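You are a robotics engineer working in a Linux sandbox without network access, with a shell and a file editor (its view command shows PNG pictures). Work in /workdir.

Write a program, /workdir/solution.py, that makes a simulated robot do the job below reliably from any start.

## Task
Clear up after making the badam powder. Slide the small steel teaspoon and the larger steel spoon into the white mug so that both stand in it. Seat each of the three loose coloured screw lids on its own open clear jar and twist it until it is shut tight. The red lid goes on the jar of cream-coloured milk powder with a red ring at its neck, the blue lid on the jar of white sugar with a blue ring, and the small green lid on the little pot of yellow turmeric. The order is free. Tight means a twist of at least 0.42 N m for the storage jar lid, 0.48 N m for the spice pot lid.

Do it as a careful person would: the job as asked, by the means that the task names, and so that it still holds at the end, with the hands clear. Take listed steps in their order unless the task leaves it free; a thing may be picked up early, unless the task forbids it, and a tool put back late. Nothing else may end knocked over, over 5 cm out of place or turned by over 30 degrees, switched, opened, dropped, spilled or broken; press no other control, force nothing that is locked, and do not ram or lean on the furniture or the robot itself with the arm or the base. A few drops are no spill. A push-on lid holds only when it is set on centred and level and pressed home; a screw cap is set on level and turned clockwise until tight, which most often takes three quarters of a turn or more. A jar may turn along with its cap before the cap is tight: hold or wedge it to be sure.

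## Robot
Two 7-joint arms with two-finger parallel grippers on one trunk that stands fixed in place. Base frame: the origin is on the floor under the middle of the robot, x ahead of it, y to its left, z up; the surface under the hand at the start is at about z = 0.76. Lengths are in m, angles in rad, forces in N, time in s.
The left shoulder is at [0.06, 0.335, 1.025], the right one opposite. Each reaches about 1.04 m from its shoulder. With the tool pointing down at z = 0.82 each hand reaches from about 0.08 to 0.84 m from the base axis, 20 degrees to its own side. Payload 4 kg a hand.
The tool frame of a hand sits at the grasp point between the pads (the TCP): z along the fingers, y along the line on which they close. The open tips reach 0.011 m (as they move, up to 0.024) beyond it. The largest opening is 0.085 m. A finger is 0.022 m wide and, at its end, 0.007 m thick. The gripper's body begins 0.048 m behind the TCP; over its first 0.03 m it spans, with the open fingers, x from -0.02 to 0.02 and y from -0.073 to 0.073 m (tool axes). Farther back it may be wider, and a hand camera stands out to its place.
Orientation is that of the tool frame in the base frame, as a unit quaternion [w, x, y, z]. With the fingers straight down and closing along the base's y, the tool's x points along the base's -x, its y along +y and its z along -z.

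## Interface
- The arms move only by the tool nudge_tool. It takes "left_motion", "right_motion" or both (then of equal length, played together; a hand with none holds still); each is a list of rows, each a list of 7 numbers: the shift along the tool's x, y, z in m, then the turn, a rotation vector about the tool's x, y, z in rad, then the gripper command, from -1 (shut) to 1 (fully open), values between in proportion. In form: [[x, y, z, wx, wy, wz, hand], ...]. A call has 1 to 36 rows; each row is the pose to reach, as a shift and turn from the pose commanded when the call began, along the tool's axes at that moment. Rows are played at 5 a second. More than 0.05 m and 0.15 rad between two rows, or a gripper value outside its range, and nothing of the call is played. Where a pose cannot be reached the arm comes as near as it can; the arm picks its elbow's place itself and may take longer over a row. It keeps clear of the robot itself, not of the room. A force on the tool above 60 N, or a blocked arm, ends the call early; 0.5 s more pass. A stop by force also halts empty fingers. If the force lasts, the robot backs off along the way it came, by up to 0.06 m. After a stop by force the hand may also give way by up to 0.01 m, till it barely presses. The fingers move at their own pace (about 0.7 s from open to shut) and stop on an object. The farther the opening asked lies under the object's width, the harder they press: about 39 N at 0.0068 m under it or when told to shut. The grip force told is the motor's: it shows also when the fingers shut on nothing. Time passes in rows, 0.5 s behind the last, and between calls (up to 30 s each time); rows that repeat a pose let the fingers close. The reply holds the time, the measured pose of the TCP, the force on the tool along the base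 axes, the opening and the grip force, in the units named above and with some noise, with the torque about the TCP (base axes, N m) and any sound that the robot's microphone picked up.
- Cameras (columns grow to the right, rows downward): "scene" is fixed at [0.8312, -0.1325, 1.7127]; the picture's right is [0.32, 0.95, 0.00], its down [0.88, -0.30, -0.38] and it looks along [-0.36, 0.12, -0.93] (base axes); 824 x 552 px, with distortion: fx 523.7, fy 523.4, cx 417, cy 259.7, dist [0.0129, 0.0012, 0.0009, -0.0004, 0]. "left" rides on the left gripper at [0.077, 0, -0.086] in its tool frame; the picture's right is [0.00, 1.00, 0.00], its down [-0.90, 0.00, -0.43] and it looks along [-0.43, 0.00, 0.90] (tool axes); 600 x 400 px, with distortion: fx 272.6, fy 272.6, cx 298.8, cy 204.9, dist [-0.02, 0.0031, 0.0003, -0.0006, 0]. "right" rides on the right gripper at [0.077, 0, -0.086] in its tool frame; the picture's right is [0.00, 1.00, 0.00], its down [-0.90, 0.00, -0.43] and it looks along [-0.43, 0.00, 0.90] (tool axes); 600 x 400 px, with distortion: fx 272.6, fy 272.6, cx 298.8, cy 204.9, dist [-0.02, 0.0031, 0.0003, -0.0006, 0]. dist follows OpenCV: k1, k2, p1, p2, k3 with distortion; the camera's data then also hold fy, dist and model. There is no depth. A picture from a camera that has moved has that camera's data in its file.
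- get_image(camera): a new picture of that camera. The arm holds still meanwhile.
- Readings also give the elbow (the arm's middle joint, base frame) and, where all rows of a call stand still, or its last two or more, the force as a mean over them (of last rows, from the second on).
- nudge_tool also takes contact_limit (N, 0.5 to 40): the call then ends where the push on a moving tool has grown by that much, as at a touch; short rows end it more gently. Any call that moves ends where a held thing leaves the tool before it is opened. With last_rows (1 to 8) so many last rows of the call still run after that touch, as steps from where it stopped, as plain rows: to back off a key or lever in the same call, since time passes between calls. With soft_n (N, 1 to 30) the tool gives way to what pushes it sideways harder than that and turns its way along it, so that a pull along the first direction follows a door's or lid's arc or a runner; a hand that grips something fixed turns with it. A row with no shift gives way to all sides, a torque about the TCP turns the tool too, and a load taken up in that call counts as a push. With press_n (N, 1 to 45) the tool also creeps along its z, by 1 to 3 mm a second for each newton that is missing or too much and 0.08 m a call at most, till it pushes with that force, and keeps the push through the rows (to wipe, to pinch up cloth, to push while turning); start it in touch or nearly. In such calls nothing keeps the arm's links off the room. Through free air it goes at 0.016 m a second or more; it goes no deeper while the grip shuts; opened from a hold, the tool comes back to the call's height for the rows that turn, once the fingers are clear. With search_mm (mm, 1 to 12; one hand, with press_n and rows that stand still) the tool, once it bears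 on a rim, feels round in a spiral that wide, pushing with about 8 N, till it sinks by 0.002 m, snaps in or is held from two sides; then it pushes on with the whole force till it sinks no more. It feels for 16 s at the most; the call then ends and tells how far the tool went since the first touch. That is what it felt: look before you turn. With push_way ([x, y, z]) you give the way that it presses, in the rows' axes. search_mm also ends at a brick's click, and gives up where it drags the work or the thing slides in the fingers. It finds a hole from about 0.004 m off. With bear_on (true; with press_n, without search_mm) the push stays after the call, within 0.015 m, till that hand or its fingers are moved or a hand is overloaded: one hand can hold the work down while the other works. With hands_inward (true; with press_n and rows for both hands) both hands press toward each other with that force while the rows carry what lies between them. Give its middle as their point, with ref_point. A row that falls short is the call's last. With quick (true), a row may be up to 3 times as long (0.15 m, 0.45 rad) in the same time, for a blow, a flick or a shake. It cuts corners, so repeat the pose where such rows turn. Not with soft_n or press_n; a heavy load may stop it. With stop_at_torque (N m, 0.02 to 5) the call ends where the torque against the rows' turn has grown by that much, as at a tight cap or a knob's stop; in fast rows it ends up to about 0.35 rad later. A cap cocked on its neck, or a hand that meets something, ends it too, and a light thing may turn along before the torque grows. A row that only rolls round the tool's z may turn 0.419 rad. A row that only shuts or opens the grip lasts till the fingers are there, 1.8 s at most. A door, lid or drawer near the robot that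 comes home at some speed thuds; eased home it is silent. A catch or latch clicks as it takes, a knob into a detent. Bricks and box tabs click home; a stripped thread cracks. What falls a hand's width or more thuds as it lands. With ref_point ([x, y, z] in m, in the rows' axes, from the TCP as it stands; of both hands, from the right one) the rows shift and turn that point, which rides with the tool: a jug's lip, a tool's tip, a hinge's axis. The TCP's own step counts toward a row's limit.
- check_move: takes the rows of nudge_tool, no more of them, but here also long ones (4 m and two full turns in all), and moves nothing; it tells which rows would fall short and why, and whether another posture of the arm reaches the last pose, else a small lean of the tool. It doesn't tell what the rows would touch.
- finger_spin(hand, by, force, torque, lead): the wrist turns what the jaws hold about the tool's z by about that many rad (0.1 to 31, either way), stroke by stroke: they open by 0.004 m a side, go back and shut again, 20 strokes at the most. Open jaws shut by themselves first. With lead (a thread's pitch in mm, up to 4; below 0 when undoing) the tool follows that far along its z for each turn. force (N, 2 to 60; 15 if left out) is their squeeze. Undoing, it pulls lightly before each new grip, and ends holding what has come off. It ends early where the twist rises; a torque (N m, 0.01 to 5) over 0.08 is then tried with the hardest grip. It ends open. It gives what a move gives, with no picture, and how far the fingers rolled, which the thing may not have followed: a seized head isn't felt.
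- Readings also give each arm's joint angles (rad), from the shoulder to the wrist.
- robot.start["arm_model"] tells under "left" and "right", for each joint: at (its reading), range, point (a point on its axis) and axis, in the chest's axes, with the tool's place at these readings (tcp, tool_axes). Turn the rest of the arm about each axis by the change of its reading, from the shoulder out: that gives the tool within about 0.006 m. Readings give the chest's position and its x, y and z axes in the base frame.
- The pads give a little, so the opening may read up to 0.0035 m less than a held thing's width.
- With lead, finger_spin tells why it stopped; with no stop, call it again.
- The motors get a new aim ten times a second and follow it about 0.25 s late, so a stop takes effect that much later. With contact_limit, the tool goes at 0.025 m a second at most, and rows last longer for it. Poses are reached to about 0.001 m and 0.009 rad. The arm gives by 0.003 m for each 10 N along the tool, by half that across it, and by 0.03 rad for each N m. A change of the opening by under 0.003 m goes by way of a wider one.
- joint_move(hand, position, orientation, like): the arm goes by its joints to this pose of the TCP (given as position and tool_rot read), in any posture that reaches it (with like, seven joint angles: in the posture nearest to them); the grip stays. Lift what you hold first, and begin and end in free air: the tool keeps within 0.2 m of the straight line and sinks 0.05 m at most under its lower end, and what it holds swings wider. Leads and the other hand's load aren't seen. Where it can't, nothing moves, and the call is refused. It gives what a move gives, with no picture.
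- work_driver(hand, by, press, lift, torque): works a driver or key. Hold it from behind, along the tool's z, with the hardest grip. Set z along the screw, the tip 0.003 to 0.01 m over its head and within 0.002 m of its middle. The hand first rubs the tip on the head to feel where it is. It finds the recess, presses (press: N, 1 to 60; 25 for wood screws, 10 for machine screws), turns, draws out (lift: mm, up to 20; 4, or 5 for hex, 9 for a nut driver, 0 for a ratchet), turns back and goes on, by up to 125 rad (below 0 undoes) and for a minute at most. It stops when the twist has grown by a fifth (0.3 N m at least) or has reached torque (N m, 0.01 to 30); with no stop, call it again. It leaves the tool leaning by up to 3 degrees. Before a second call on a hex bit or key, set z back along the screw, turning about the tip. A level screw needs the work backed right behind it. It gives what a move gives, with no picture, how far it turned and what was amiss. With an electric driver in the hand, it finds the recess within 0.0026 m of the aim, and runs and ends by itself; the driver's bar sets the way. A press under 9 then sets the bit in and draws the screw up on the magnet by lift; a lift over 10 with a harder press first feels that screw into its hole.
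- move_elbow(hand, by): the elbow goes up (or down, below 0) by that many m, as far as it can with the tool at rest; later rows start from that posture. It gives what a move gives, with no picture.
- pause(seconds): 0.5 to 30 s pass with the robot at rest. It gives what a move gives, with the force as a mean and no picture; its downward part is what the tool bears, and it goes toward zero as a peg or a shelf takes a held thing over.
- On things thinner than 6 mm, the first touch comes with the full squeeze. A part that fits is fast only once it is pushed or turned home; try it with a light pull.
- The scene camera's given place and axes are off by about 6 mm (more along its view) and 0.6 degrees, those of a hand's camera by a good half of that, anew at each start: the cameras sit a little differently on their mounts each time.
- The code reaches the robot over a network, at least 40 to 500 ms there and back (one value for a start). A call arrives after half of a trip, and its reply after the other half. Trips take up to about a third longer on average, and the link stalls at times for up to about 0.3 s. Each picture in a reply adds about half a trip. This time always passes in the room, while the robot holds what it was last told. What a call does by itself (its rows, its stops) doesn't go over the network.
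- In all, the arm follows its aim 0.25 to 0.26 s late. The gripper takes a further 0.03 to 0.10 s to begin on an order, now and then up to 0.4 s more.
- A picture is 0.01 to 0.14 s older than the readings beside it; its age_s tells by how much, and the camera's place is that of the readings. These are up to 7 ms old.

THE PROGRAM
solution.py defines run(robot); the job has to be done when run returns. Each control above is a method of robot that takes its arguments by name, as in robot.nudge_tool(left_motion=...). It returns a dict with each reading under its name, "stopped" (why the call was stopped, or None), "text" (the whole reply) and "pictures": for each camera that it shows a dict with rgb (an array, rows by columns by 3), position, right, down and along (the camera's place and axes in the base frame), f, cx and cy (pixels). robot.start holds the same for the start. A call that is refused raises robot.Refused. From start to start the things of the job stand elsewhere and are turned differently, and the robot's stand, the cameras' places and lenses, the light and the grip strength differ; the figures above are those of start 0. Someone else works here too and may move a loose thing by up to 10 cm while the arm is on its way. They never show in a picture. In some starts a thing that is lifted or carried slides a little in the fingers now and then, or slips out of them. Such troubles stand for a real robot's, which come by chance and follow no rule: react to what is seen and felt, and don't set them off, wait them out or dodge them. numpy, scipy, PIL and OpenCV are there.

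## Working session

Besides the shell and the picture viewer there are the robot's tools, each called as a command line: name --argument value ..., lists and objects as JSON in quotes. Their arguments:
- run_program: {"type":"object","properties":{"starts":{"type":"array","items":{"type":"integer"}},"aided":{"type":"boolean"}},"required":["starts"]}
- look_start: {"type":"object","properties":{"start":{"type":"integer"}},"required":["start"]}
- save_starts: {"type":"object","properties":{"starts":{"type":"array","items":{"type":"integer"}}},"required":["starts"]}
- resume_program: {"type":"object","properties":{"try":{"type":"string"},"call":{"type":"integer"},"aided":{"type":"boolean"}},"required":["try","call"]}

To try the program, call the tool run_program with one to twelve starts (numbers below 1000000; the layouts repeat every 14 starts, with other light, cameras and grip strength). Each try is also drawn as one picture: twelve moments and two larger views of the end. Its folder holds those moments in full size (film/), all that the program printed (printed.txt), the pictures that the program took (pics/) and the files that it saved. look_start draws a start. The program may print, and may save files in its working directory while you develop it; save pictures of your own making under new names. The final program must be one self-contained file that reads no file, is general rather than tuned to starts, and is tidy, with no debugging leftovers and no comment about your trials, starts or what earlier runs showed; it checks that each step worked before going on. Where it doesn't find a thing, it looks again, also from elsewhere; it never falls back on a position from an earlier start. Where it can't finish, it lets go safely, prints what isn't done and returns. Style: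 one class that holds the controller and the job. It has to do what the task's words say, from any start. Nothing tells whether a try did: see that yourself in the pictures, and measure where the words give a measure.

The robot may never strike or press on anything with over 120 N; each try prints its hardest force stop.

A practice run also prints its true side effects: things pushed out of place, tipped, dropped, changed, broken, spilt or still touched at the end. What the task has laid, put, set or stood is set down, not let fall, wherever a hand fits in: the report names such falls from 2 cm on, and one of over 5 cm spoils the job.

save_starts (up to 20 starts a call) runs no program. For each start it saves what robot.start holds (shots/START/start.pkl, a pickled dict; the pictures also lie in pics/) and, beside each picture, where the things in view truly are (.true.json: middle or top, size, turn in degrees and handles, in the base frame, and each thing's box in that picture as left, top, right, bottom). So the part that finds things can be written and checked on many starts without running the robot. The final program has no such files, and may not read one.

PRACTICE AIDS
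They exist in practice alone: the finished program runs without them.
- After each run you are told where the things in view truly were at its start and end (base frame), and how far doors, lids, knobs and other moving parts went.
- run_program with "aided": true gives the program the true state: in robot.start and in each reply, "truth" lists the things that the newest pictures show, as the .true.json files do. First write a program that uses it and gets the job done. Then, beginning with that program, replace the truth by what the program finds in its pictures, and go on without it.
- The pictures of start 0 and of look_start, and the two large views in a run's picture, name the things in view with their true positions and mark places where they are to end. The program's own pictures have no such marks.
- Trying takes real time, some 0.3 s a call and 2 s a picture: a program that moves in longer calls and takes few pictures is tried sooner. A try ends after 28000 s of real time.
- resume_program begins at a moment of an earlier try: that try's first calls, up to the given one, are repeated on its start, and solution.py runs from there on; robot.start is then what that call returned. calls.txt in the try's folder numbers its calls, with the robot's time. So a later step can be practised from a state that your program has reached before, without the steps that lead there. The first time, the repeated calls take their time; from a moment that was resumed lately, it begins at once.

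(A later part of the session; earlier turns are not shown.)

View /workdir/runs/013_start0/film.png

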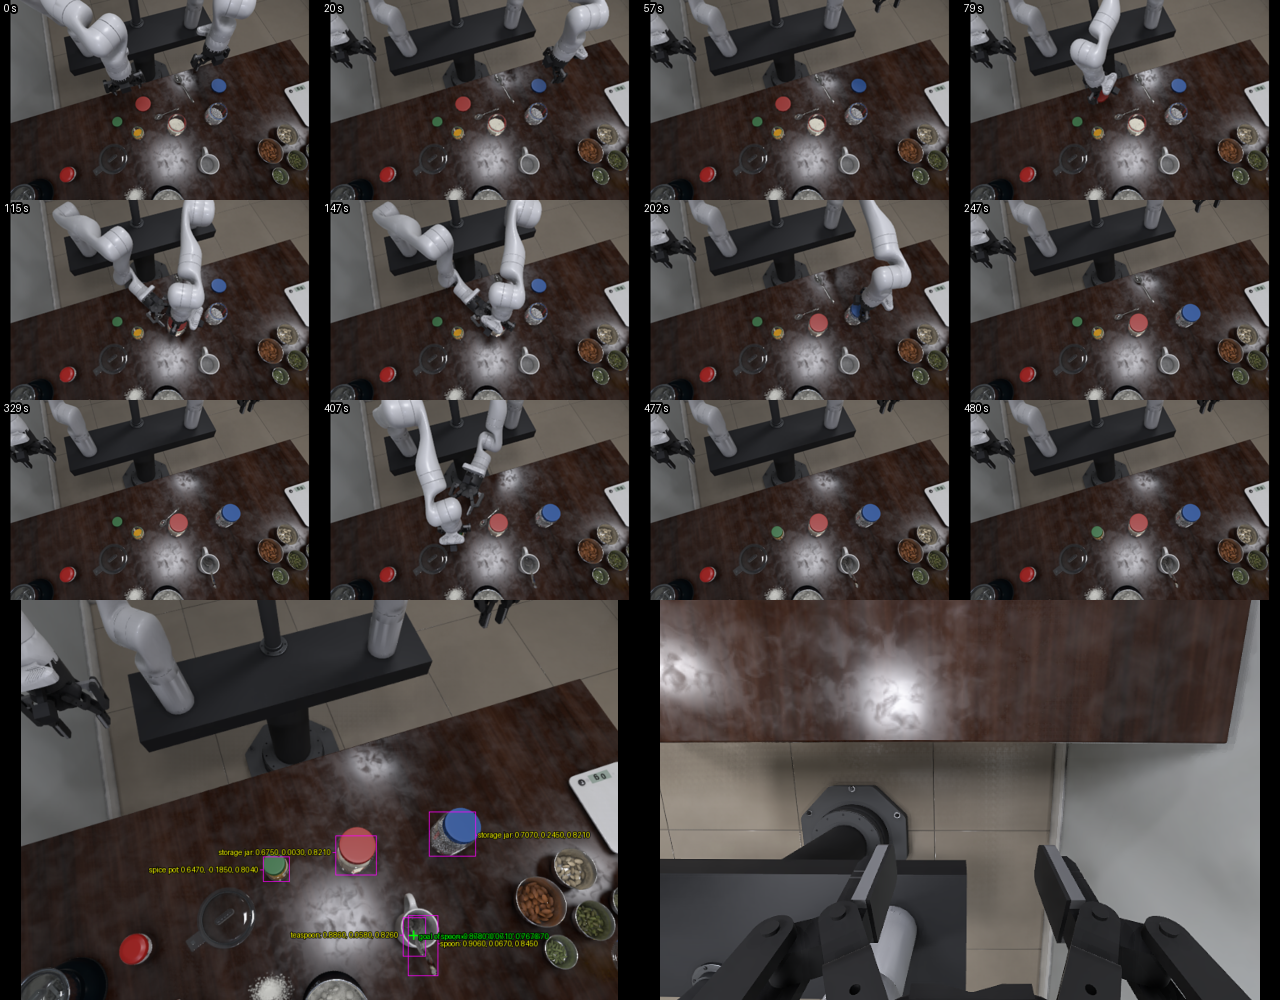

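```bash
cd /workdir && cut -c1-230 runs/013_start0/dbg.txt | sed -n '151,300p' | grep -v picture | sed 's/ | mug \[0.878, 0.071, 0.767\] y170.0 t0//; s/nudge //' | awk '{print}' | cut -c1-215
```

```text
[145] 261.8 l p=[0.5807 0.0366 0.8924] y=2.06 pi=-0.20 F=[0.8, 0.3, 0.2] T=[0.0, -0.05, -0.02] o=0.0315 g=0.0  | teaspoon [0.587, -0.018, 0.767] y-85.0 t0
[146] 263.0 l p=[0.5799 0.0358 0.8235] y=2.06 pi=-0.20 F=[-0.2, -0.4, 1.1] T=[-0.01, -0.02, 0.0] o=0.0315 g=0.1  | teaspoon [0.587, -0.018, 0.767] y-85.0 t0
[147] 264.4 l p=[0.5808 0.0357 0.8032] y=2.06 pi=-0.20 F=[0.4, 0.2, 0.1] T=[0.02, -0.01, 0.01] o=0.0315 g=0.1  | teaspoon [0.587, -0.018, 0.767] y-85.0 t0
[148] 265.4 l p=[0.5796 0.036  0.8022] y=2.06 pi=-0.21 F=[-0.5, -0.8, 0.1] T=[0.01, 0.0, 0.01] o=0.0315 g=0.2  | teaspoon [0.587, -0.018, 0.767] y-85.0 t0
[149] 266.4 l p=[0.5815 0.0355 0.8022] y=2.06 pi=-0.20 F=[0.7, -0.7, 0.1] T=[-0.02, -0.02, -0.01] o=0.0315 g=0.1  | teaspoon [0.587, -0.018, 0.767] y-85.0 t0
[150] 267.3 l p=[0.5793 0.0361 0.8019] y=2.06 pi=-0.20 F=[-1.1, -0.3, 0.1] T=[-0.01, -0.02, 0.01] o=0.0315 g=0.0  | teaspoon [0.587, -0.018, 0.767] y-85.0 t0
[151] 268.9 l p=[0.5804 0.036  0.785 ] y=2.06 pi=-0.20 F=[-1.0, 0.2, 2.2] T=[0.0, 0.04, 0.01] o=0.0315 g=0.2 {'contact_limit': 2} | teaspoon [0.587, -0.018, 0.767] y-85.0 t0 STOP  as was
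[152] 270.2 l p=[0.5806 0.0353 0.7877] y=2.06 pi=-0.20 F=[-0.2, 0.8, 3.0] T=[-0.03, 0.02, 0.01] o=0.0 g=31.7  | teaspoon [0.61, -0.011, 0.767] y-64.0 t5 in[-49.   4.  31.]
[153] 271.4 l p=[0.5791 0.036  0.7992] y=2.06 pi=-0.20 F=[0.1, -0.3, 0.0] T=[0.0, 0.01, 0.01] o=0.0 g=32.0  | teaspoon [0.609, -0.011, 0.767] y-63.0 t5 in[-48.   4.  43.]
PRINT Setback: the fingers missed the teaspoon.
[154] 272.6 l p=[0.5792 0.036  0.7992] y=2.06 pi=-0.20 F=[-0.7, -0.5, 0.1] T=[-0.01, 0.0, -0.01] o=0.0322 g=0.0  | teaspoon [0.609, -0.011, 0.767] y-63.0 t5
[155] 273.6 l p=[0.5757 0.0442 0.8392] y=2.06 pi=-0.20 F=[0.1, -0.2, -0.9] T=[-0.01, -0.03, 0.02] o=0.0322 g=0.0  | teaspoon [0.609, -0.011, 0.767] y-63.0 t5
[156] 275.0 l p=[0.5726 0.0426 0.9907] y=2.06 pi=-0.20 F=[-0.5, -0.6, -0.3] T=[0.0, -0.03, 0.02] o=0.0322 g=0.0  | teaspoon [0.609, -0.011, 0.767] y-63.0 t5
[157] 284.9 joint l p=[0.3093 0.4524 1.0603] y=0.00 pi=0.25 F=[-0.1, 0.0, -0.9] T=[0.02, 0.02, -0.02] o=0.0322 g=0.1  dq=0.03 | teaspoon [0.609, -0.011, 0.767] y-63.0 t5
=== spoon spoon
[159] 289.7 joint l p=[0.5325 0.1269 1.0096] y=0.21 pi=0.00 F=[-0.2, -0.3, 0.6] T=[0.0, 0.01, 0.01] o=0.0322 g=0.1  dq=0.01 | spoon [0.484, 0.117, 0.769] y-168.0 t0
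[160] 290.9 l p=[0.5302 0.1296 0.949 ] y=0.21 pi=-0.00 F=[-0.6, -0.6, 0.2] T=[0.01, -0.02, 0.02] o=0.0847 g=0.0  | spoon [0.484, 0.117, 0.769] y-168.0 t0
[162] 292.1 l p=[0.5312 0.1279 0.8916] y=0.21 pi=-0.00 F=[-0.6, 0.9, -0.8] T=[-0.02, 0.01, -0.02] o=0.0847 g=0.0  | spoon [0.484, 0.117, 0.769] y-168.0 t0
[164] 293.6 l p=[0.5314 0.1281 0.8923] y=0.21 pi=-0.00 F=[1.1, 0.0, -0.7] T=[-0.03, -0.01, -0.03] o=0.0318 g=0.0  | spoon [0.484, 0.117, 0.769] y-168.0 t0
[165] 294.8 l p=[0.5315 0.1291 0.8227] y=0.21 pi=-0.00 F=[0.7, 0.5, -1.6] T=[-0.04, 0.03, -0.02] o=0.0318 g=0.0  | spoon [0.484, 0.117, 0.769] y-168.0 t0
[166] 296.2 l p=[0.5309 0.1281 0.801 ] y=0.21 pi=-0.00 F=[0.5, -0.1, -0.4] T=[0.04, 0.02, 0.02] o=0.0318 g=0.0  | spoon [0.484, 0.117, 0.769] y-168.0 t0
[167] 297.1 l p=[0.5319 0.1276 0.8002] y=0.21 pi=-0.00 F=[-1.0, 0.6, 0.1] T=[0.0, 0.03, 0.02] o=0.0318 g=0.0  | spoon [0.484, 0.117, 0.769] y-168.0 t0
[168] 298.1 l p=[0.5328 0.1276 0.8   ] y=0.21 pi=0.00 F=[0.0, -0.4, -0.8] T=[0.03, 0.0, 0.0] o=0.0318 g=0.0  | spoon [0.484, 0.117, 0.769] y-168.0 t0
[169] 299.1 l p=[0.5327 0.1272 0.801 ] y=0.21 pi=0.00 F=[1.1, 1.6, -0.5] T=[0.01, -0.01, 0.02] o=0.0318 g=0.0  | spoon [0.484, 0.117, 0.769] y-168.0 t0
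[170] 300.8 l p=[0.5334 0.1262 0.7833] y=0.21 pi=-0.00 F=[-0.7, 0.4, 1.3] T=[-0.01, 0.04, 0.01] o=0.0318 g=0.2 {'contact_limit': 2} | spoon [0.484, 0.117, 0.769] y-168.0 t0 STOP  as was 
[171] 302.0 l p=[0.5333 0.1261 0.7843] y=0.21 pi=-0.00 F=[0.4, -0.6, 1.5] T=[-0.03, -0.01, 0.02] o=0.0115 g=38.6  | spoon [0.484, 0.116, 0.769] y-168.0 t3 in[-50.  -0.  15.]
[172] 303.2 l p=[0.5327 0.1272 0.7983] y=0.21 pi=-0.00 F=[0.1, -0.5, -0.5] T=[0.01, -0.03, -0.01] o=0.0115 g=39.1  | spoon [0.483, 0.117, 0.783] y-168.0 t3 in[-51.  -0.  15.]
[173] 305.4 l p=[0.5336 0.127  1.0111] y=0.21 pi=-0.00 F=[0.6, 0.4, -0.7] T=[0.07, -0.01, 0.01] o=0.0115 g=38.7  | spoon [0.484, 0.117, 0.995] y-168.0 t3 in[-51.  -0.  16.]
[174] 311.6 joint l p=[0.7651 0.1078 1.0637] y=-0.31 pi=1.27 F=[1.0, 0.8, -0.2] T=[0.02, 0.0, -0.02] o=0.0115 g=38.7  dq=0.01 | spoon [0.766, 0.108, 1.011] y161.0 t73 in[-50.  -1.  16.]
[176] 314.1 l p=[0.9089 0.0656 1.0207] y=-0.32 pi=1.27 F=[-0.2, 0.9, -0.1] T=[-0.01, 0.01, 0.01] o=0.0115 g=39.3  | spoon [0.911, 0.065, 0.969] y163.0 t74 in[-49.  -0.  17.]
[177] 319.7 l p=[0.8972 0.0752 0.9058] y=-0.32 pi=1.27 F=[-0.7, -1.2, -0.4] T=[-0.03, 0.02, 0.0] o=0.0115 g=38.7 {'contact_limit': 2} | spoon [0.9, 0.074, 0.857] y163.0 t74 in[-46.   0.  17.] | mug [0.878, 0.071, 0.
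[178] 320.7 l p=[0.8971 0.0753 0.9058] y=-0.32 pi=1.27 F=[-0.5, -0.6, -0.2] T=[0.0, 0.0, -0.02] o=0.032 g=0.1  | spoon [0.905, 0.065, 0.843] y156.0 t55
[179] 321.9 l p=[0.8972 0.0752 0.9059] y=-0.32 pi=1.27 F=[0.2, 0.0, -0.8] T=[-0.03, 0.01, 0.0] o=0.032 g=0.1  | spoon [0.905, 0.065, 0.843] y156.0 t55
[180] 322.9 l p=[0.861  0.0836 0.9181] y=-0.32 pi=1.27 F=[-0.8, 0.1, -0.3] T=[-0.02, 0.02, 0.01] o=0.032 g=0.1  | spoon [0.905, 0.065, 0.843] y156.0 t55
[181] 323.9 l p=[0.8586 0.0841 0.9887] y=-0.32 pi=1.27 F=[-0.4, 0.2, -0.9] T=[-0.01, -0.08, 0.01] o=0.032 g=0.1  | spoon [0.905, 0.065, 0.843] y156.0 t55
[183] 329.4 joint l p=[0.3095 0.4529 1.0599] y=-0.00 pi=0.25 F=[-0.2, 0.0, -0.1] T=[-0.02, -0.01, 0.01] o=0.032 g=0.1  dq=0.00 | spoon [0.905, 0.065, 0.843] y156.0 t55
=== jar green
[185] 333.9 joint r p=[ 0.5502 -0.2701  0.9901] y=1.60 pi=-0.00 F=[-0.3, -0.8, 0.4] T=[0.04, -0.01, -0.02] o=0.0855 g=0.0  dq=0.01 | green lid [0.55, -0.27, 0.767] y-90.0 t0 | green jar [0.645, -0.185, 0.804] y155.0
[186] 335.2 r p=[ 0.5496 -0.2688  0.9075] y=1.61 pi=0.01 F=[1.2, 0.0, 0.0] T=[-0.04, 0.06, 0.03] o=0.0855 g=0.0  | green lid [0.55, -0.27, 0.767] y-90.0 t0 | green jar [0.645, -0.185, 0.804] y155.0 t0
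[188] 336.7 r p=[ 0.5511 -0.2705  0.8264] y=1.60 pi=0.00 F=[-0.3, 0.3, 0.3] T=[-0.05, 0.0, 0.02] o=0.0855 g=0.1  | green lid [0.55, -0.27, 0.767] y-90.0 t0 | green jar [0.645, -0.185, 0.804] y155.0 t0
[190] 338.2 r p=[ 0.5511 -0.2699  0.8036] y=1.60 pi=0.00 F=[-0.7, -0.3, -0.2] T=[-0.02, -0.01, 0.01] o=0.0684 g=0.1  | green lid [0.55, -0.27, 0.767] y-90.0 t0 | green jar [0.645, -0.185, 0.804] y155.0 t0
[191] 339.4 r p=[ 0.5496 -0.2701  0.8039] y=1.60 pi=-0.00 F=[0.6, -0.5, -0.5] T=[0.0, 0.03, -0.01] o=0.0684 g=0.1  | green lid [0.55, -0.27, 0.767] y-90.0 t0 | green jar [0.645, -0.185, 0.804] y155.0 t0
[192] 340.4 r p=[ 0.5497 -0.2702  0.804 ] y=1.60 pi=-0.00 F=[0.4, -0.5, -0.6] T=[0.01, 0.02, -0.02] o=0.0684 g=0.0  | green lid [0.55, -0.27, 0.767] y-90.0 t0 | green jar [0.645, -0.185, 0.804] y155.0 t0
[193] 341.4 r p=[ 0.549  -0.2686  0.8027] y=1.60 pi=-0.00 F=[0.1, -0.3, 0.4] T=[-0.01, -0.02, 0.01] o=0.0684 g=0.2  | green lid [0.55, -0.27, 0.767] y-90.0 t0 | green jar [0.645, -0.185, 0.804] y155.0 t0
[194] 342.9 r p=[ 0.548  -0.2698  0.7804] y=1.60 pi=-0.00 F=[-0.1, -0.4, -0.6] T=[-0.01, 0.0, 0.01] o=0.0684 g=0.1 {'contact_limit': 4} | green lid [0.55, -0.27, 0.767] y-90.0 t0 | green jar [0.645, -0.185, 0.804] y
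[195] 344.6 r p=[ 0.5478 -0.2694  0.7813] y=1.60 pi=-0.00 F=[-1.0, -0.2, 3.1] T=[0.01, 0.02, 0.03] o=0.0496 g=38.5  | green lid [0.548, -0.27, 0.768] y-90.0 t0 in[-1.  0. 13.] | green jar [0.645, -0.185, 0.804] y155
[196] 346.6 r p=[ 0.5485 -0.2707  0.9297] y=1.60 pi=-0.00 F=[0.2, 0.1, 0.5] T=[0.03, 0.0, 0.03] o=0.0496 g=38.2  | green lid [0.549, -0.271, 0.916] y-90.0 t0 in[-0.  0. 14.] | green jar [0.645, -0.185, 0.804] y155.0
[197] 347.3 r p=[ 0.5488 -0.2707  0.9291] y=1.60 pi=-0.00 F=[-0.6, -0.2, -0.4] T=[-0.01, 0.0, -0.03] o=0.0496 g=38.5  | green lid [0.549, -0.271, 0.915] y-90.0 t0 in[-0.  0. 14.] | green jar [0.645, -0.185, 0.804] y
[198] 349.1 r p=[ 0.6472 -0.2541  0.9282] y=1.60 pi=-0.00 F=[0.2, -0.4, -0.7] T=[0.02, -0.01, 0.0] o=0.0496 g=38.3  | green lid [0.647, -0.255, 0.915] y-90.0 t0 in[-1. -0. 13.] | green jar [0.645, -0.185, 0.804] y15
[200] 350.8 r p=[ 0.6447 -0.1848  0.886 ] y=1.60 pi=-0.00 F=[0.7, 0.2, -0.1] T=[0.01, -0.01, -0.02] o=0.0496 g=38.3  | green lid [0.645, -0.185, 0.872] y-90.0 t0 in[-0.  0. 14.] | green jar [0.645, -0.185, 0.804] y1
[201] 352.0 r p=[ 0.6444 -0.1843  0.872 ] y=1.60 pi=-0.00 F=[0.6, 0.6, 0.0] T=[-0.01, 0.0, 0.03] o=0.0496 g=38.1  | green lid [0.644, -0.185, 0.858] y-90.0 t0 in[-1. -0. 14.] | green jar [0.645, -0.185, 0.804] y155.
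[202] 353.0 r p=[ 0.6449 -0.1856  0.8745] y=1.60 pi=-0.00 F=[-0.2, 0.8, 0.1] T=[0.0, -0.02, -0.02] o=0.0496 g=38.7  | green lid [0.645, -0.186, 0.86] y-90.0 t0 in[-0.  0. 15.] | green jar [0.645, -0.185, 0.804] y155
[203] 353.9 r p=[ 0.6452 -0.1844  0.8727] y=1.60 pi=-0.00 F=[0.0, -0.4, -0.2] T=[-0.01, -0.02, -0.01] o=0.0496 g=38.5  | green lid [0.645, -0.185, 0.859] y-90.0 t0 in[-1. -0. 14.] | green jar [0.645, -0.185, 0.804] 
[204] 354.9 r p=[ 0.6444 -0.1852  0.8743] y=1.60 pi=0.01 F=[-0.4, 0.1, 0.4] T=[-0.01, -0.03, 0.0] o=0.0496 g=38.2  | green lid [0.644, -0.186, 0.861] y-90.0 t1 in[-1. -0. 13.] | green jar [0.645, -0.185, 0.804] y155
[205] 356.4 r p=[ 0.645  -0.1854  0.8608] y=1.60 pi=0.01 F=[0.7, -0.6, -0.8] T=[0.03, -0.06, 0.0] o=0.0496 g=38.2 {'contact_limit': 3} | green lid [0.645, -0.186, 0.847] y-90.0 t1 in[-1.  0. 14.] | green jar [0.645,
[206] 357.6 r p=[ 0.6454 -0.185   0.8607] y=1.60 pi=0.01 F=[-2.0, -1.1, 7.3] T=[-0.16, 0.13, -0.04] o=0.0496 g=38.5 {'press_n': 6} | green lid [0.645, -0.185, 0.847] y-90.0 t1 in[-0. -0. 14.] | green jar [0.645, -0.
[207] 363.3 joint l p=[ 0.5332 -0.0855  0.9905] y=-0.72 pi=0.95 F=[0.2, -0.3, 0.0] T=[0.05, -0.03, -0.01] o=0.032 g=0.0  dq=0.02 | green lid [0.646, -0.185, 0.847] y-90.0 t0 | green jar [0.646, -0.185, 0.804] y155.0
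[208] 365.4 l p=[ 0.5901 -0.1362  0.8134] y=-0.73 pi=1.32 F=[0.0, 0.1, -0.6] T=[0.01, -0.01, -0.02] o=0.0678 g=0.2  | green lid [0.646, -0.185, 0.847] y-90.0 t0 | green jar [0.646, -0.185, 0.804] y155.0 t0
[209] 366.8 l p=[ 0.6126 -0.1555  0.8022] y=-0.73 pi=1.42 F=[-0.6, -0.3, 0.5] T=[0.04, 0.04, 0.01] o=0.0678 g=0.1  | green lid [0.646, -0.185, 0.847] y-90.0 t0 | green jar [0.646, -0.185, 0.804] y155.0 t0
[210] 367.8 l p=[ 0.6113 -0.1548  0.8055] y=-0.73 pi=1.42 F=[-0.1, -0.3, 0.1] T=[-0.05, 0.0, 0.02] o=0.0678 g=0.0  | green lid [0.646, -0.185, 0.847] y-90.0 t0 | green jar [0.646, -0.185, 0.804] y155.0 t0
[211] 368.8 l p=[ 0.6112 -0.1562  0.8056] y=-0.72 pi=1.42 F=[-0.6, -0.8, -0.7] T=[0.02, -0.01, -0.02] o=0.0678 g=0.1  | green lid [0.646, -0.185, 0.847] y-90.0 t0 | green jar [0.646, -0.185, 0.804] y155.0 t0
[212] 369.8 l p=[ 0.6113 -0.155   0.806 ] y=-0.72 pi=1.42 F=[0.3, 0.3, 1.1] T=[0.03, 0.04, 0.0] o=0.0678 g=0.0  | green lid [0.646, -0.185, 0.847] y-90.0 t0 | green jar [0.646, -0.185, 0.804] y155.0 t0
[213] 371.7 l p=[ 0.6369 -0.1771  0.8061] y=-0.72 pi=1.42 F=[-0.2, 0.9, 0.1] T=[0.01, 0.0, -0.01] o=0.0678 g=0.1 {'contact_limit': 4} | green lid [0.646, -0.185, 0.847] y-90.0 t0 | green jar [0.646, -0.185, 0.804] y
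[214] 373.4 l p=[ 0.6372 -0.1776  0.8063] y=-0.73 pi=1.42 F=[0.4, 0.7, 0.4] T=[-0.02, -0.01, 0.03] o=0.054 g=38.3  | green lid [0.646, -0.186, 0.847] y-90.0 t0 | green jar [0.646, -0.186, 0.804] y155.0 t0
[215] 379.4 r p=[ 0.6463 -0.1859  0.859 ] y=-1.09 pi=0.00 F=[0.0, -0.5, 3.6] T=[-0.04, 0.21, 0.02] o=0.0496 g=38.4 {'stop_at_torque': 0.2, 'press_n': 5} | green lid [0.646, -0.185, 0.845] y116.0 t0 | green jar [0.64
[216] 381.1 r p=[ 0.6446 -0.1854  0.855 ] y=-1.09 pi=-0.00 F=[0.4, 0.1, -0.3] T=[0.01, 0.03, 0.01] o=0.0683 g=0.1  | green lid [0.646, -0.186, 0.845] y116.0 t0 | green jar [0.646, -0.186, 0.804] y155.0 t0
[217] 386.7 r p=[ 0.6447 -0.1858  0.8733] y=1.60 pi=0.00 F=[-0.6, -0.7, -0.7] T=[0.04, 0.01, -0.02] o=0.0683 g=0.0  | green lid [0.646, -0.186, 0.845] y116.0 t0 | green jar [0.646, -0.186, 0.804] y155.0 t0
[218] 387.9 r p=[ 0.6449 -0.1855  0.8734] y=1.60 pi=0.00 F=[-0.1, 0.4, 0.5] T=[-0.01, -0.01, 0.04] o=0.0683 g=0.0  | green lid [0.646, -0.186, 0.845] y116.0 t0 | green jar [0.646, -0.186, 0.804] y155.0 t0
[219] 388.9 r p=[ 0.6471 -0.1861  0.8776] y=1.60 pi=0.00 F=[-0.1, 0.1, -0.2] T=[-0.05, -0.02, -0.02] o=0.0683 g=0.0  | green lid [0.646, -0.186, 0.845] y116.0 t0 | green jar [0.646, -0.186, 0.804] y155.0 t0
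[220] 389.9 r p=[ 0.646  -0.1859  0.8778] y=1.60 pi=-0.00 F=[0.4, -0.6, -0.6] T=[-0.01, 0.02, -0.01] o=0.0683 g=0.0  | green lid [0.646, -0.186, 0.845] y116.0 t0 | green jar [0.646, -0.185, 0.804] y155.0 t0
[221] 390.8 r p=[ 0.6467 -0.1861  0.8762] y=1.60 pi=-0.00 F=[0.6, 0.2, 0.5] T=[-0.02, 0.03, -0.02] o=0.0683 g=0.0  | green lid [0.646, -0.186, 0.845] y116.0 t0 | green jar [0.646, -0.185, 0.804] y155.0 t0
[222] 392.1 r p=[ 0.6471 -0.1861  0.8574] y=1.60 pi=-0.00 F=[0.1, 0.6, -0.6] T=[-0.01, 0.02, 0.02] o=0.0683 g=0.1 {'contact_limit': 4} | green lid [0.646, -0.186, 0.845] y116.0 t0 | green jar [0.646, -0.185, 0.804] 
[223] 393.8 r p=[ 0.6465 -0.1861  0.858 ] y=1.60 pi=0.00 F=[-0.7, -0.2, 0.1] T=[-0.06, 0.01, -0.04] o=0.0491 g=38.5  | green lid [0.646, -0.186, 0.845] y116.0 t0 | green jar [0.646, -0.185, 0.804] y155.0 t0
[224] 398.0 r p=[ 0.6464 -0.1858  0.8568] y=-0.06 pi=-0.00 F=[-0.4, 0.4, 0.5] T=[0.04, 0.04, -0.25] o=0.0491 g=38.7 {'stop_at_torque': 0.2, 'press_n': 5} | green lid [0.647, -0.186, 0.844] y21.0 t0 | green jar [0.64
[225] 399.6 r p=[ 0.647  -0.1856  0.8569] y=-0.15 pi=-0.01 F=[-2.2, -0.5, 0.2] T=[0.05, 0.12, 0.47] o=0.0491 g=38.4  | green lid [0.648, -0.186, 0.844] y16.0 t0 | green jar [0.647, -0.185, 0.804] y154.0 t0
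[226] 400.9 r p=[ 0.6466 -0.1857  0.8568] y=-0.21 pi=-0.00 F=[-1.7, 0.9, 3.1] T=[0.0, 0.04, 0.58] o=0.0491 g=39.0  | green lid [0.647, -0.186, 0.844] y12.0 t0 | green jar [0.647, -0.186, 0.804] y153.0 t0
[227] 402.1 r p=[ 0.6465 -0.1857  0.8568] y=-0.24 pi=-0.00 F=[-0.5, -0.3, 3.1] T=[-0.01, 0.03, 0.64] o=0.0491 g=38.9  | green lid [0.647, -0.186, 0.844] y11.0 t0 | green jar [0.647, -0.186, 0.804] y153.0 t0
turned 4.5621399602185395
[228] 403.3 r p=[ 0.6464 -0.1857  0.8563] y=-0.26 pi=-0.00 F=[-0.3, 0.0, 0.1] T=[0.0, 0.0, 0.0] o=0.0684 g=0.1  | green lid [0.647, -0.186, 0.844] y12.0 t0 | green jar [0.647, -0.185, 0.804] y154.0 t0
[229] 404.3 l p=[ 0.6378 -0.1774  0.806 ] y=-0.73 pi=1.42 F=[1.2, -0.3, 1.1] T=[0.01, 0.0, -0.02] o=0.0679 g=0.1  | green lid [0.647, -0.185, 0.844] y12.0 t0 | green jar [0.647, -0.185, 0.804] y154.0 t0
[230] 405.5 l p=[ 0.5941 -0.1374  0.8142] y=-0.73 pi=1.42 F=[1.1, -0.4, -0.7] T=[0.03, 0.01, 0.0] o=0.0679 g=0.0  | green lid [0.647, -0.185, 0.844] y12.0 t0 | green jar [0.647, -0.185, 0.804] y154.0 t0
[231] 407.3 l p=[ 0.5918 -0.1383  0.9915] y=-0.73 pi=1.42 F=[-0.5, -0.3, 0.2] T=[-0.01, 0.04, 0.03] o=0.0679 g=0.0  | green lid [0.647, -0.185, 0.844] y12.0 t0 | green jar [0.647, -0.185, 0.804] y154.0 t0
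[232] 408.7 r p=[ 0.6457 -0.1852  0.8962] y=-0.26 pi=-0.00 F=[0.0, -0.1, 1.0] T=[-0.02, -0.01, -0.01] o=0.0684 g=0.0  | green lid [0.647, -0.185, 0.844] y12.0 t0 | green jar [0.647, -0.185, 0.804] y154.0 t0
[233] 410.1 r p=[ 0.6472 -0.187   0.9903] y=-0.26 pi=-0.00 F=[0.2, -0.8, 0.2] T=[-0.03, -0.03, 0.0] o=0.0684 g=0.0  | green lid [0.647, -0.185, 0.844] y12.0 t0 | green jar [0.647, -0.185, 0.804] y154.0 t0
[235] 417.2 joint l p=[0.3098 0.4525 1.0596] y=0.00 pi=0.25 F=[0.0, 0.7, -0.1] T=[0.04, -0.01, -0.01] o=0.0679 g=0.1  dq=0.01 | green lid [0.647, -0.185, 0.844] y12.0 t0 | green jar [0.647, -0.185, 0.804] y154.0 t0
[236] 421.1 joint r p=[ 0.3095 -0.4526  1.0598] y=0.00 pi=0.25 F=[0.3, 0.2, -0.3] T=[0.01, -0.03, -0.02] o=0.0684 g=0.0  dq=0.01 | green lid [0.647, -0.185, 0.844] y12.0 t0 | green jar [0.647, -0.185, 0.804] y154.0 
=== jar blue
PRINT Setback: no way was found to handle the blue lid.
=== spoon teaspoon
[239] 434.2 joint l p=[0.5837 0.0376 1.0095] y=2.04 pi=-0.20 F=[0.2, 0.5, 0.5] T=[-0.01, 0.0, -0.02] o=0.0679 g=0.1  dq=0.04 | teaspoon [0.609, -0.011, 0.767] y-63.0 t5
[240] 435.4 l p=[0.5859 0.0382 0.9538] y=2.04 pi=-0.20 F=[0.0, 0.1, -0.9] T=[-0.02, -0.01, -0.01] o=0.0852 g=0.1  | teaspoon [0.609, -0.011, 0.767] y-63.0 t5
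[242] 436.6 l p=[0.5854 0.039  0.8957] y=2.04 pi=-0.20 F=[-0.2, 0.2, 0.1] T=[-0.02, -0.01, 0.01] o=0.0852 g=0.0  | teaspoon [0.609, -0.011, 0.767] y-63.0 t5
[244] 438.1 l p=[0.5856 0.0389 0.8964] y=2.04 pi=-0.20 F=[-0.3, 0.1, -0.5] T=[-0.01, -0.01, -0.02] o=0.0315 g=0.1  | teaspoon [0.609, -0.011, 0.767] y-63.0 t5
[245] 439.3 l p=[0.5839 0.0381 0.8265] y=2.04 pi=-0.20 F=[0.5, -0.7, 0.7] T=[-0.01, -0.04, 0.0] o=0.0315 g=0.1  | teaspoon [0.609, -0.011, 0.767] y-63.0 t5
[246] 440.7 l p=[0.5843 0.0363 0.8041] y=2.04 pi=-0.20 F=[-0.4, 0.2, 0.9] T=[0.03, 0.01, 0.01] o=0.0315 g=0.0  | teaspoon [0.609, -0.011, 0.767] y-63.0 t5
[247] 441.7 l p=[0.5849 0.0382 0.8022] y=2.04 pi=-0.20 F=[-0.1, 0.9, -0.2] T=[-0.04, -0.01, -0.03] o=0.0315 g=0.1  | teaspoon [0.609, -0.011, 0.767] y-63.0 t5
[248] 442.7 l p=[0.5844 0.0375 0.8016] y=2.05 pi=-0.20 F=[0.3, 0.0, 0.1] T=[-0.01, -0.02, 0.02] o=0.0315 g=0.1  | teaspoon [0.609, -0.011, 0.767] y-63.0 t5
[249] 443.6 l p=[0.5837 0.0378 0.8028] y=2.04 pi=-0.20 F=[-1.2, -0.3, -0.6] T=[0.0, 0.02, 0.0] o=0.0315 g=0.0  | teaspoon [0.609, -0.011, 0.767] y-63.0 t5
[250] 445.3 l p=[0.5845 0.0382 0.785 ] y=2.04 pi=-0.20 F=[0.7, 0.3, 0.3] T=[-0.01, 0.01, -0.01] o=0.0315 g=0.4 {'contact_limit': 2} | teaspoon [0.609, -0.011, 0.767] y-63.0 t5 STOP  as w
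[251] 446.6 l p=[0.5837 0.0385 0.7861] y=2.04 pi=-0.20 F=[-0.4, -1.0, 1.9] T=[0.01, 0.02, -0.01] o=0.0091 g=38.9  | teaspoon [0.609, -0.011, 0.767] y-63.0 t2 in[-51.   0.  30.]
[252] 447.8 l p=[0.5839 0.0379 0.799 ] y=2.04 pi=-0.20 F=[-0.6, 0.0, -0.6] T=[0.02, -0.01, 0.02] o=0.0091 g=38.4  | teaspoon [0.609, -0.011, 0.781] y-63.0 t2 in[-50.   0.  29.]
[253] 450.0 l p=[0.5842 0.0388 1.0104] y=2.04 pi=-0.20 F=[0.7, -0.4, 0.4] T=[0.03, 0.03, 0.01] o=0.0091 g=39.0  | teaspoon [0.61, -0.01, 0.992] y-63.0 t2 in[-50.   1.  29.]
[254] 454.4 joint l p=[0.6927 0.0713 1.1347] y=0.78 pi=0.26 F=[-0.2, -0.3, -0.4] T=[0.04, 0.01, -0.02] o=0.0091 g=39.0  dq=0.01 | teaspoon [0.684, 0.021, 1.106] y-116.0 t52 in[-51.   1.  29.]
[255] 458.8 joint l p=[0.7581 0.11   1.0455] y=-0.32 pi=1.07 F=[0.1, 0.0, -0.1] T=[0.03, 0.02, 0.02] o=0.0091 g=38.0  dq=0.06 | teaspoon [0.76, 0.109, 0.987] y163.0 t73 in[-50.   0.  30.]
[257] 461.3 l p=[0.9003 0.0588 1.0037] y=-0.31 pi=1.08 F=[-0.2, -0.9, -0.6] T=[-0.01, 0.03, 0.01] o=0.0091 g=38.8  | teaspoon [0.902, 0.058, 0.945] y164.0 t73 in[-51.   0.  30.]
[258] 466.9 l p=[0.8844 0.0569 0.8885] y=-0.31 pi=1.08 F=[-0.6, 0.3, 0.4] T=[-0.03, 0.04, 0.0] o=0.0091 g=39.3 {'contact_limit': 2} | teaspoon [0.883, 0.056, 0.832] y165.0 t69 in[-50.   1.  26.] | mug [0.878, 0.071,
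[259] 468.2 l p=[0.8845 0.0569 0.8887] y=-0.31 pi=1.07 F=[-0.3, -0.8, -0.3] T=[-0.03, 0.0, 0.0] o=0.0325 g=0.1  | teaspoon [0.886, 0.058, 0.826] y169.0 t59
[260] 469.4 l p=[0.8845 0.0569 0.8886] y=-0.31 pi=1.07 F=[-0.7, -0.5, -0.8] T=[-0.02, -0.01, 0.0] o=0.0325 g=0.0  | teaspoon [0.886, 0.058, 0.826] y169.0 t59
[261] 470.6 l p=[0.85   0.0671 0.9109] y=-0.31 pi=1.07 F=[-0.2, -0.3, 0.2] T=[0.01, 0.03, 0.0] o=0.0325 g=0.0  | teaspoon [0.886, 0.058, 0.826] y169.0 t59
[262] 472.0 l p=[0.8499 0.0688 0.9929] y=-0.31 pi=1.07 F=[1.2, -0.4, 0.1] T=[-0.03, -0.03, 0.03] o=0.0325 g=0.1  | teaspoon [0.886, 0.058, 0.826] y169.0 t59
[264] 476.4 joint l p=[0.3099 0.4526 1.0604] y=-0.00 pi=0.25 F=[-0.8, 0.3, -0.1] T=[0.05, -0.03, 0.01] o=0.0325 g=0.0  dq=0.01 | teaspoon [0.886, 0.058, 0.826] y169.0 t59
=== jar blue
PRINT Setback: no way was found to handle the blue lid.
=== jar blue
PRINT Setback: no way was found to handle the blue lid.
PRINT Not done: the blue lid is not tight.
```

```bash
cd /workdir; ls; wc -l src/*.py dev/*.py; cat src/a_head.py
```

```text
__pycache__
dev
pics
runs
shots
show_truth.py
solution.py
src
start0
   98 src/a_head.py
  276 src/b_motion.py
   16 src/c_see.py
  363 src/d_job.py
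   91 dev/aided.py
   81 dev/base.py
   19 dev/cam.py
   17 dev/e1.py
   27 dev/e2.py
   11 dev/e3.py
   29 dev/e4.py
   39 dev/e5.py
   31 dev/e6.py
   37 dev/e7.py
   28 dev/e8.py
   30 dev/kin.py
   14 dev/mont.py
   43 dev/offline.py
 1250 total
"""Stand two spoons in a mug and screw three lids tight on their jars.

A tool pose is five numbers: x, y, z, yaw, pitch. The fingers always close
along a level line. At pitch 0 they point down, with the camera on the side
that yaw names; a growing pitch swings them toward that side, camera on top.
"""
import itertools
from types import SimpleNamespace as Record

import cv2
import numpy as np
from scipy import ndimage
from scipy.optimize import least_squares
from scipy.spatial.distance import cdist
from scipy.spatial.transform import Rotation

TABLE = 0.76          # height of the table top
TRANSIT = 0.99        # lowest tool height for moves by the joints
CARRY = 0.163         # height of a carried lid's top above the table
FULL_OPEN = 0.085
SHUT = 0.0
UP = np.array([0.0, 0.0, 1.0])
OTHER = {"left": "right", "right": "left"}

# Sizes of the things; heights are above the table.
LID_HEIGHT = 0.015
SEATED = 0.0068       # top of a lid above the rim, seated but not yet turned
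STORAGE_JAR = Record(radius=0.045, rim=0.123, ring=0.107, ring_radius=0.039, lid_radius=0.041,
                     opening=FULL_OPEN, hold_height=0.075, hold_pitch=1.47, hold_short=0.017,
                     twist=0.56)
SPICE_POT = Record(radius=0.028, rim=0.088, ring=0.072, ring_radius=0.0235, lid_radius=0.025,
                   opening=0.068, hold_height=0.045, hold_pitch=1.42, hold_short=0.010,
                   twist=0.63)
JARS = {"red": STORAGE_JAR, "blue": STORAGE_JAR, "green": SPICE_POT}
MUG = Record(radius=0.039, rim=0.095, floor=0.007, handle_reach=0.078, handle_top=0.088)
SPOONS = {"teaspoon": Record(length=0.14, width=0.029, grips=(0.02, 0.016), side=-0.012),
          "spoon": Record(length=0.189, width=0.039, grips=(0.045, 0.035, 0.055), side=0.009)}
SPOON_OPENING = 0.032
MOVED = 0.012         # a thing found this far from where it was planned for needs a new plan


def wrap(angle):
    return (angle + np.pi) % (2 * np.pi) - np.pi


def level(yaw):
    """Level unit vector toward yaw."""
    return np.array([np.cos(yaw), np.sin(yaw), 0.0])


def attitude(yaw, pitch):
    """Tool axes as the columns of a matrix; takes arrays too."""
    cy, sy, cp, sp = np.cos(yaw), np.sin(yaw), np.cos(pitch), np.sin(pitch)
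    x = np.stack([cy * cp, sy * cp, sp], -1)
    y = np.stack([sy, -cy, 0 * cy], -1)
    z = np.stack([cy * sp, sy * sp, -cp], -1)
    return np.stack([x, y, z], -1)


def pose_for(point, yaw, pitch, on_tool=(0.0, 0.0, 0.0)):
    """The pose that brings a point given in tool axes to a point in the room."""
    return np.r_[point - attitude(yaw, pitch) @ on_tool, yaw, pitch]


def shifted(pose, by):
    return pose + np.r_[by, 0.0, 0.0]


def at_height(pose, z):
    return shifted(pose, UP * (z - pose[2]))


def fingertip(opening):
    """How far the fingertips reach beyond the tool's point at an opening."""
    return 0.024 - 0.013 * (opening / FULL_OPEN) ** 2.3


def pinch_pose(point, yaw, pitch, opening):
    """The pose with the lowest edge of the fingertips at the height of a point."""
    return pose_for(point + UP * 0.011 * abs(np.sin(pitch)), yaw, pitch, (0, 0, fingertip(opening)))


def hand_shape(opening, load=()):
    """The hand and its load as balls in tool axes: x, y, z, radius, and 1 if it is meant to touch."""
    half, tip, shut = opening / 2, fingertip(opening), 1 - opening / FULL_OPEN
    joint = np.array([half + 0.026, tip - 0.051])
    knuckle = np.array([0.063 - 0.008 * shut ** 2, -0.087 + 0.024 * shut])
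    finger = [(0.0075, half + 0.0035, tip - 0.0035, 0.0035, 1), (0.005, half + 0.008, tip - 0.028, 0.008, 1),
              (0.009, *joint, 0.009, 0), (0.008, *(joint + knuckle) / 2, 0.01, 0), (0.008, *knuckle, 0.011, 0)]
    fingers = [(x * a, y * b, *rest) for x, y, *rest in finger for a in (-1, 1) for b in (-1, 1)]
    body = [(0, 0, -0.088, 0.036), (0, 0, -0.12, 0.039), (0, 0, -0.155, 0.039), (0, 0, -0.19, 0.04),
            (0, 0, -0.23, 0.042), (0, 0, -0.27, 0.05), (0, 0, -0.31, 0.055)]
    plug = [(-0.04, y, z, 0.014) for y in (-0.006, 0.006) for z in (-0.096, -0.111)]
    camera = [(0.084, 0, -0.1, 0.021), (0.055, 0, -0.108, 0.02)]
    camera += [(0.062, y, -0.155, 0.024) for y in (-0.027, 0, 0.027)]
    return np.array(fingers + [(*ball, 0) for ball in body + plug + camera] + [(*ball, 1) for ball in load])
```

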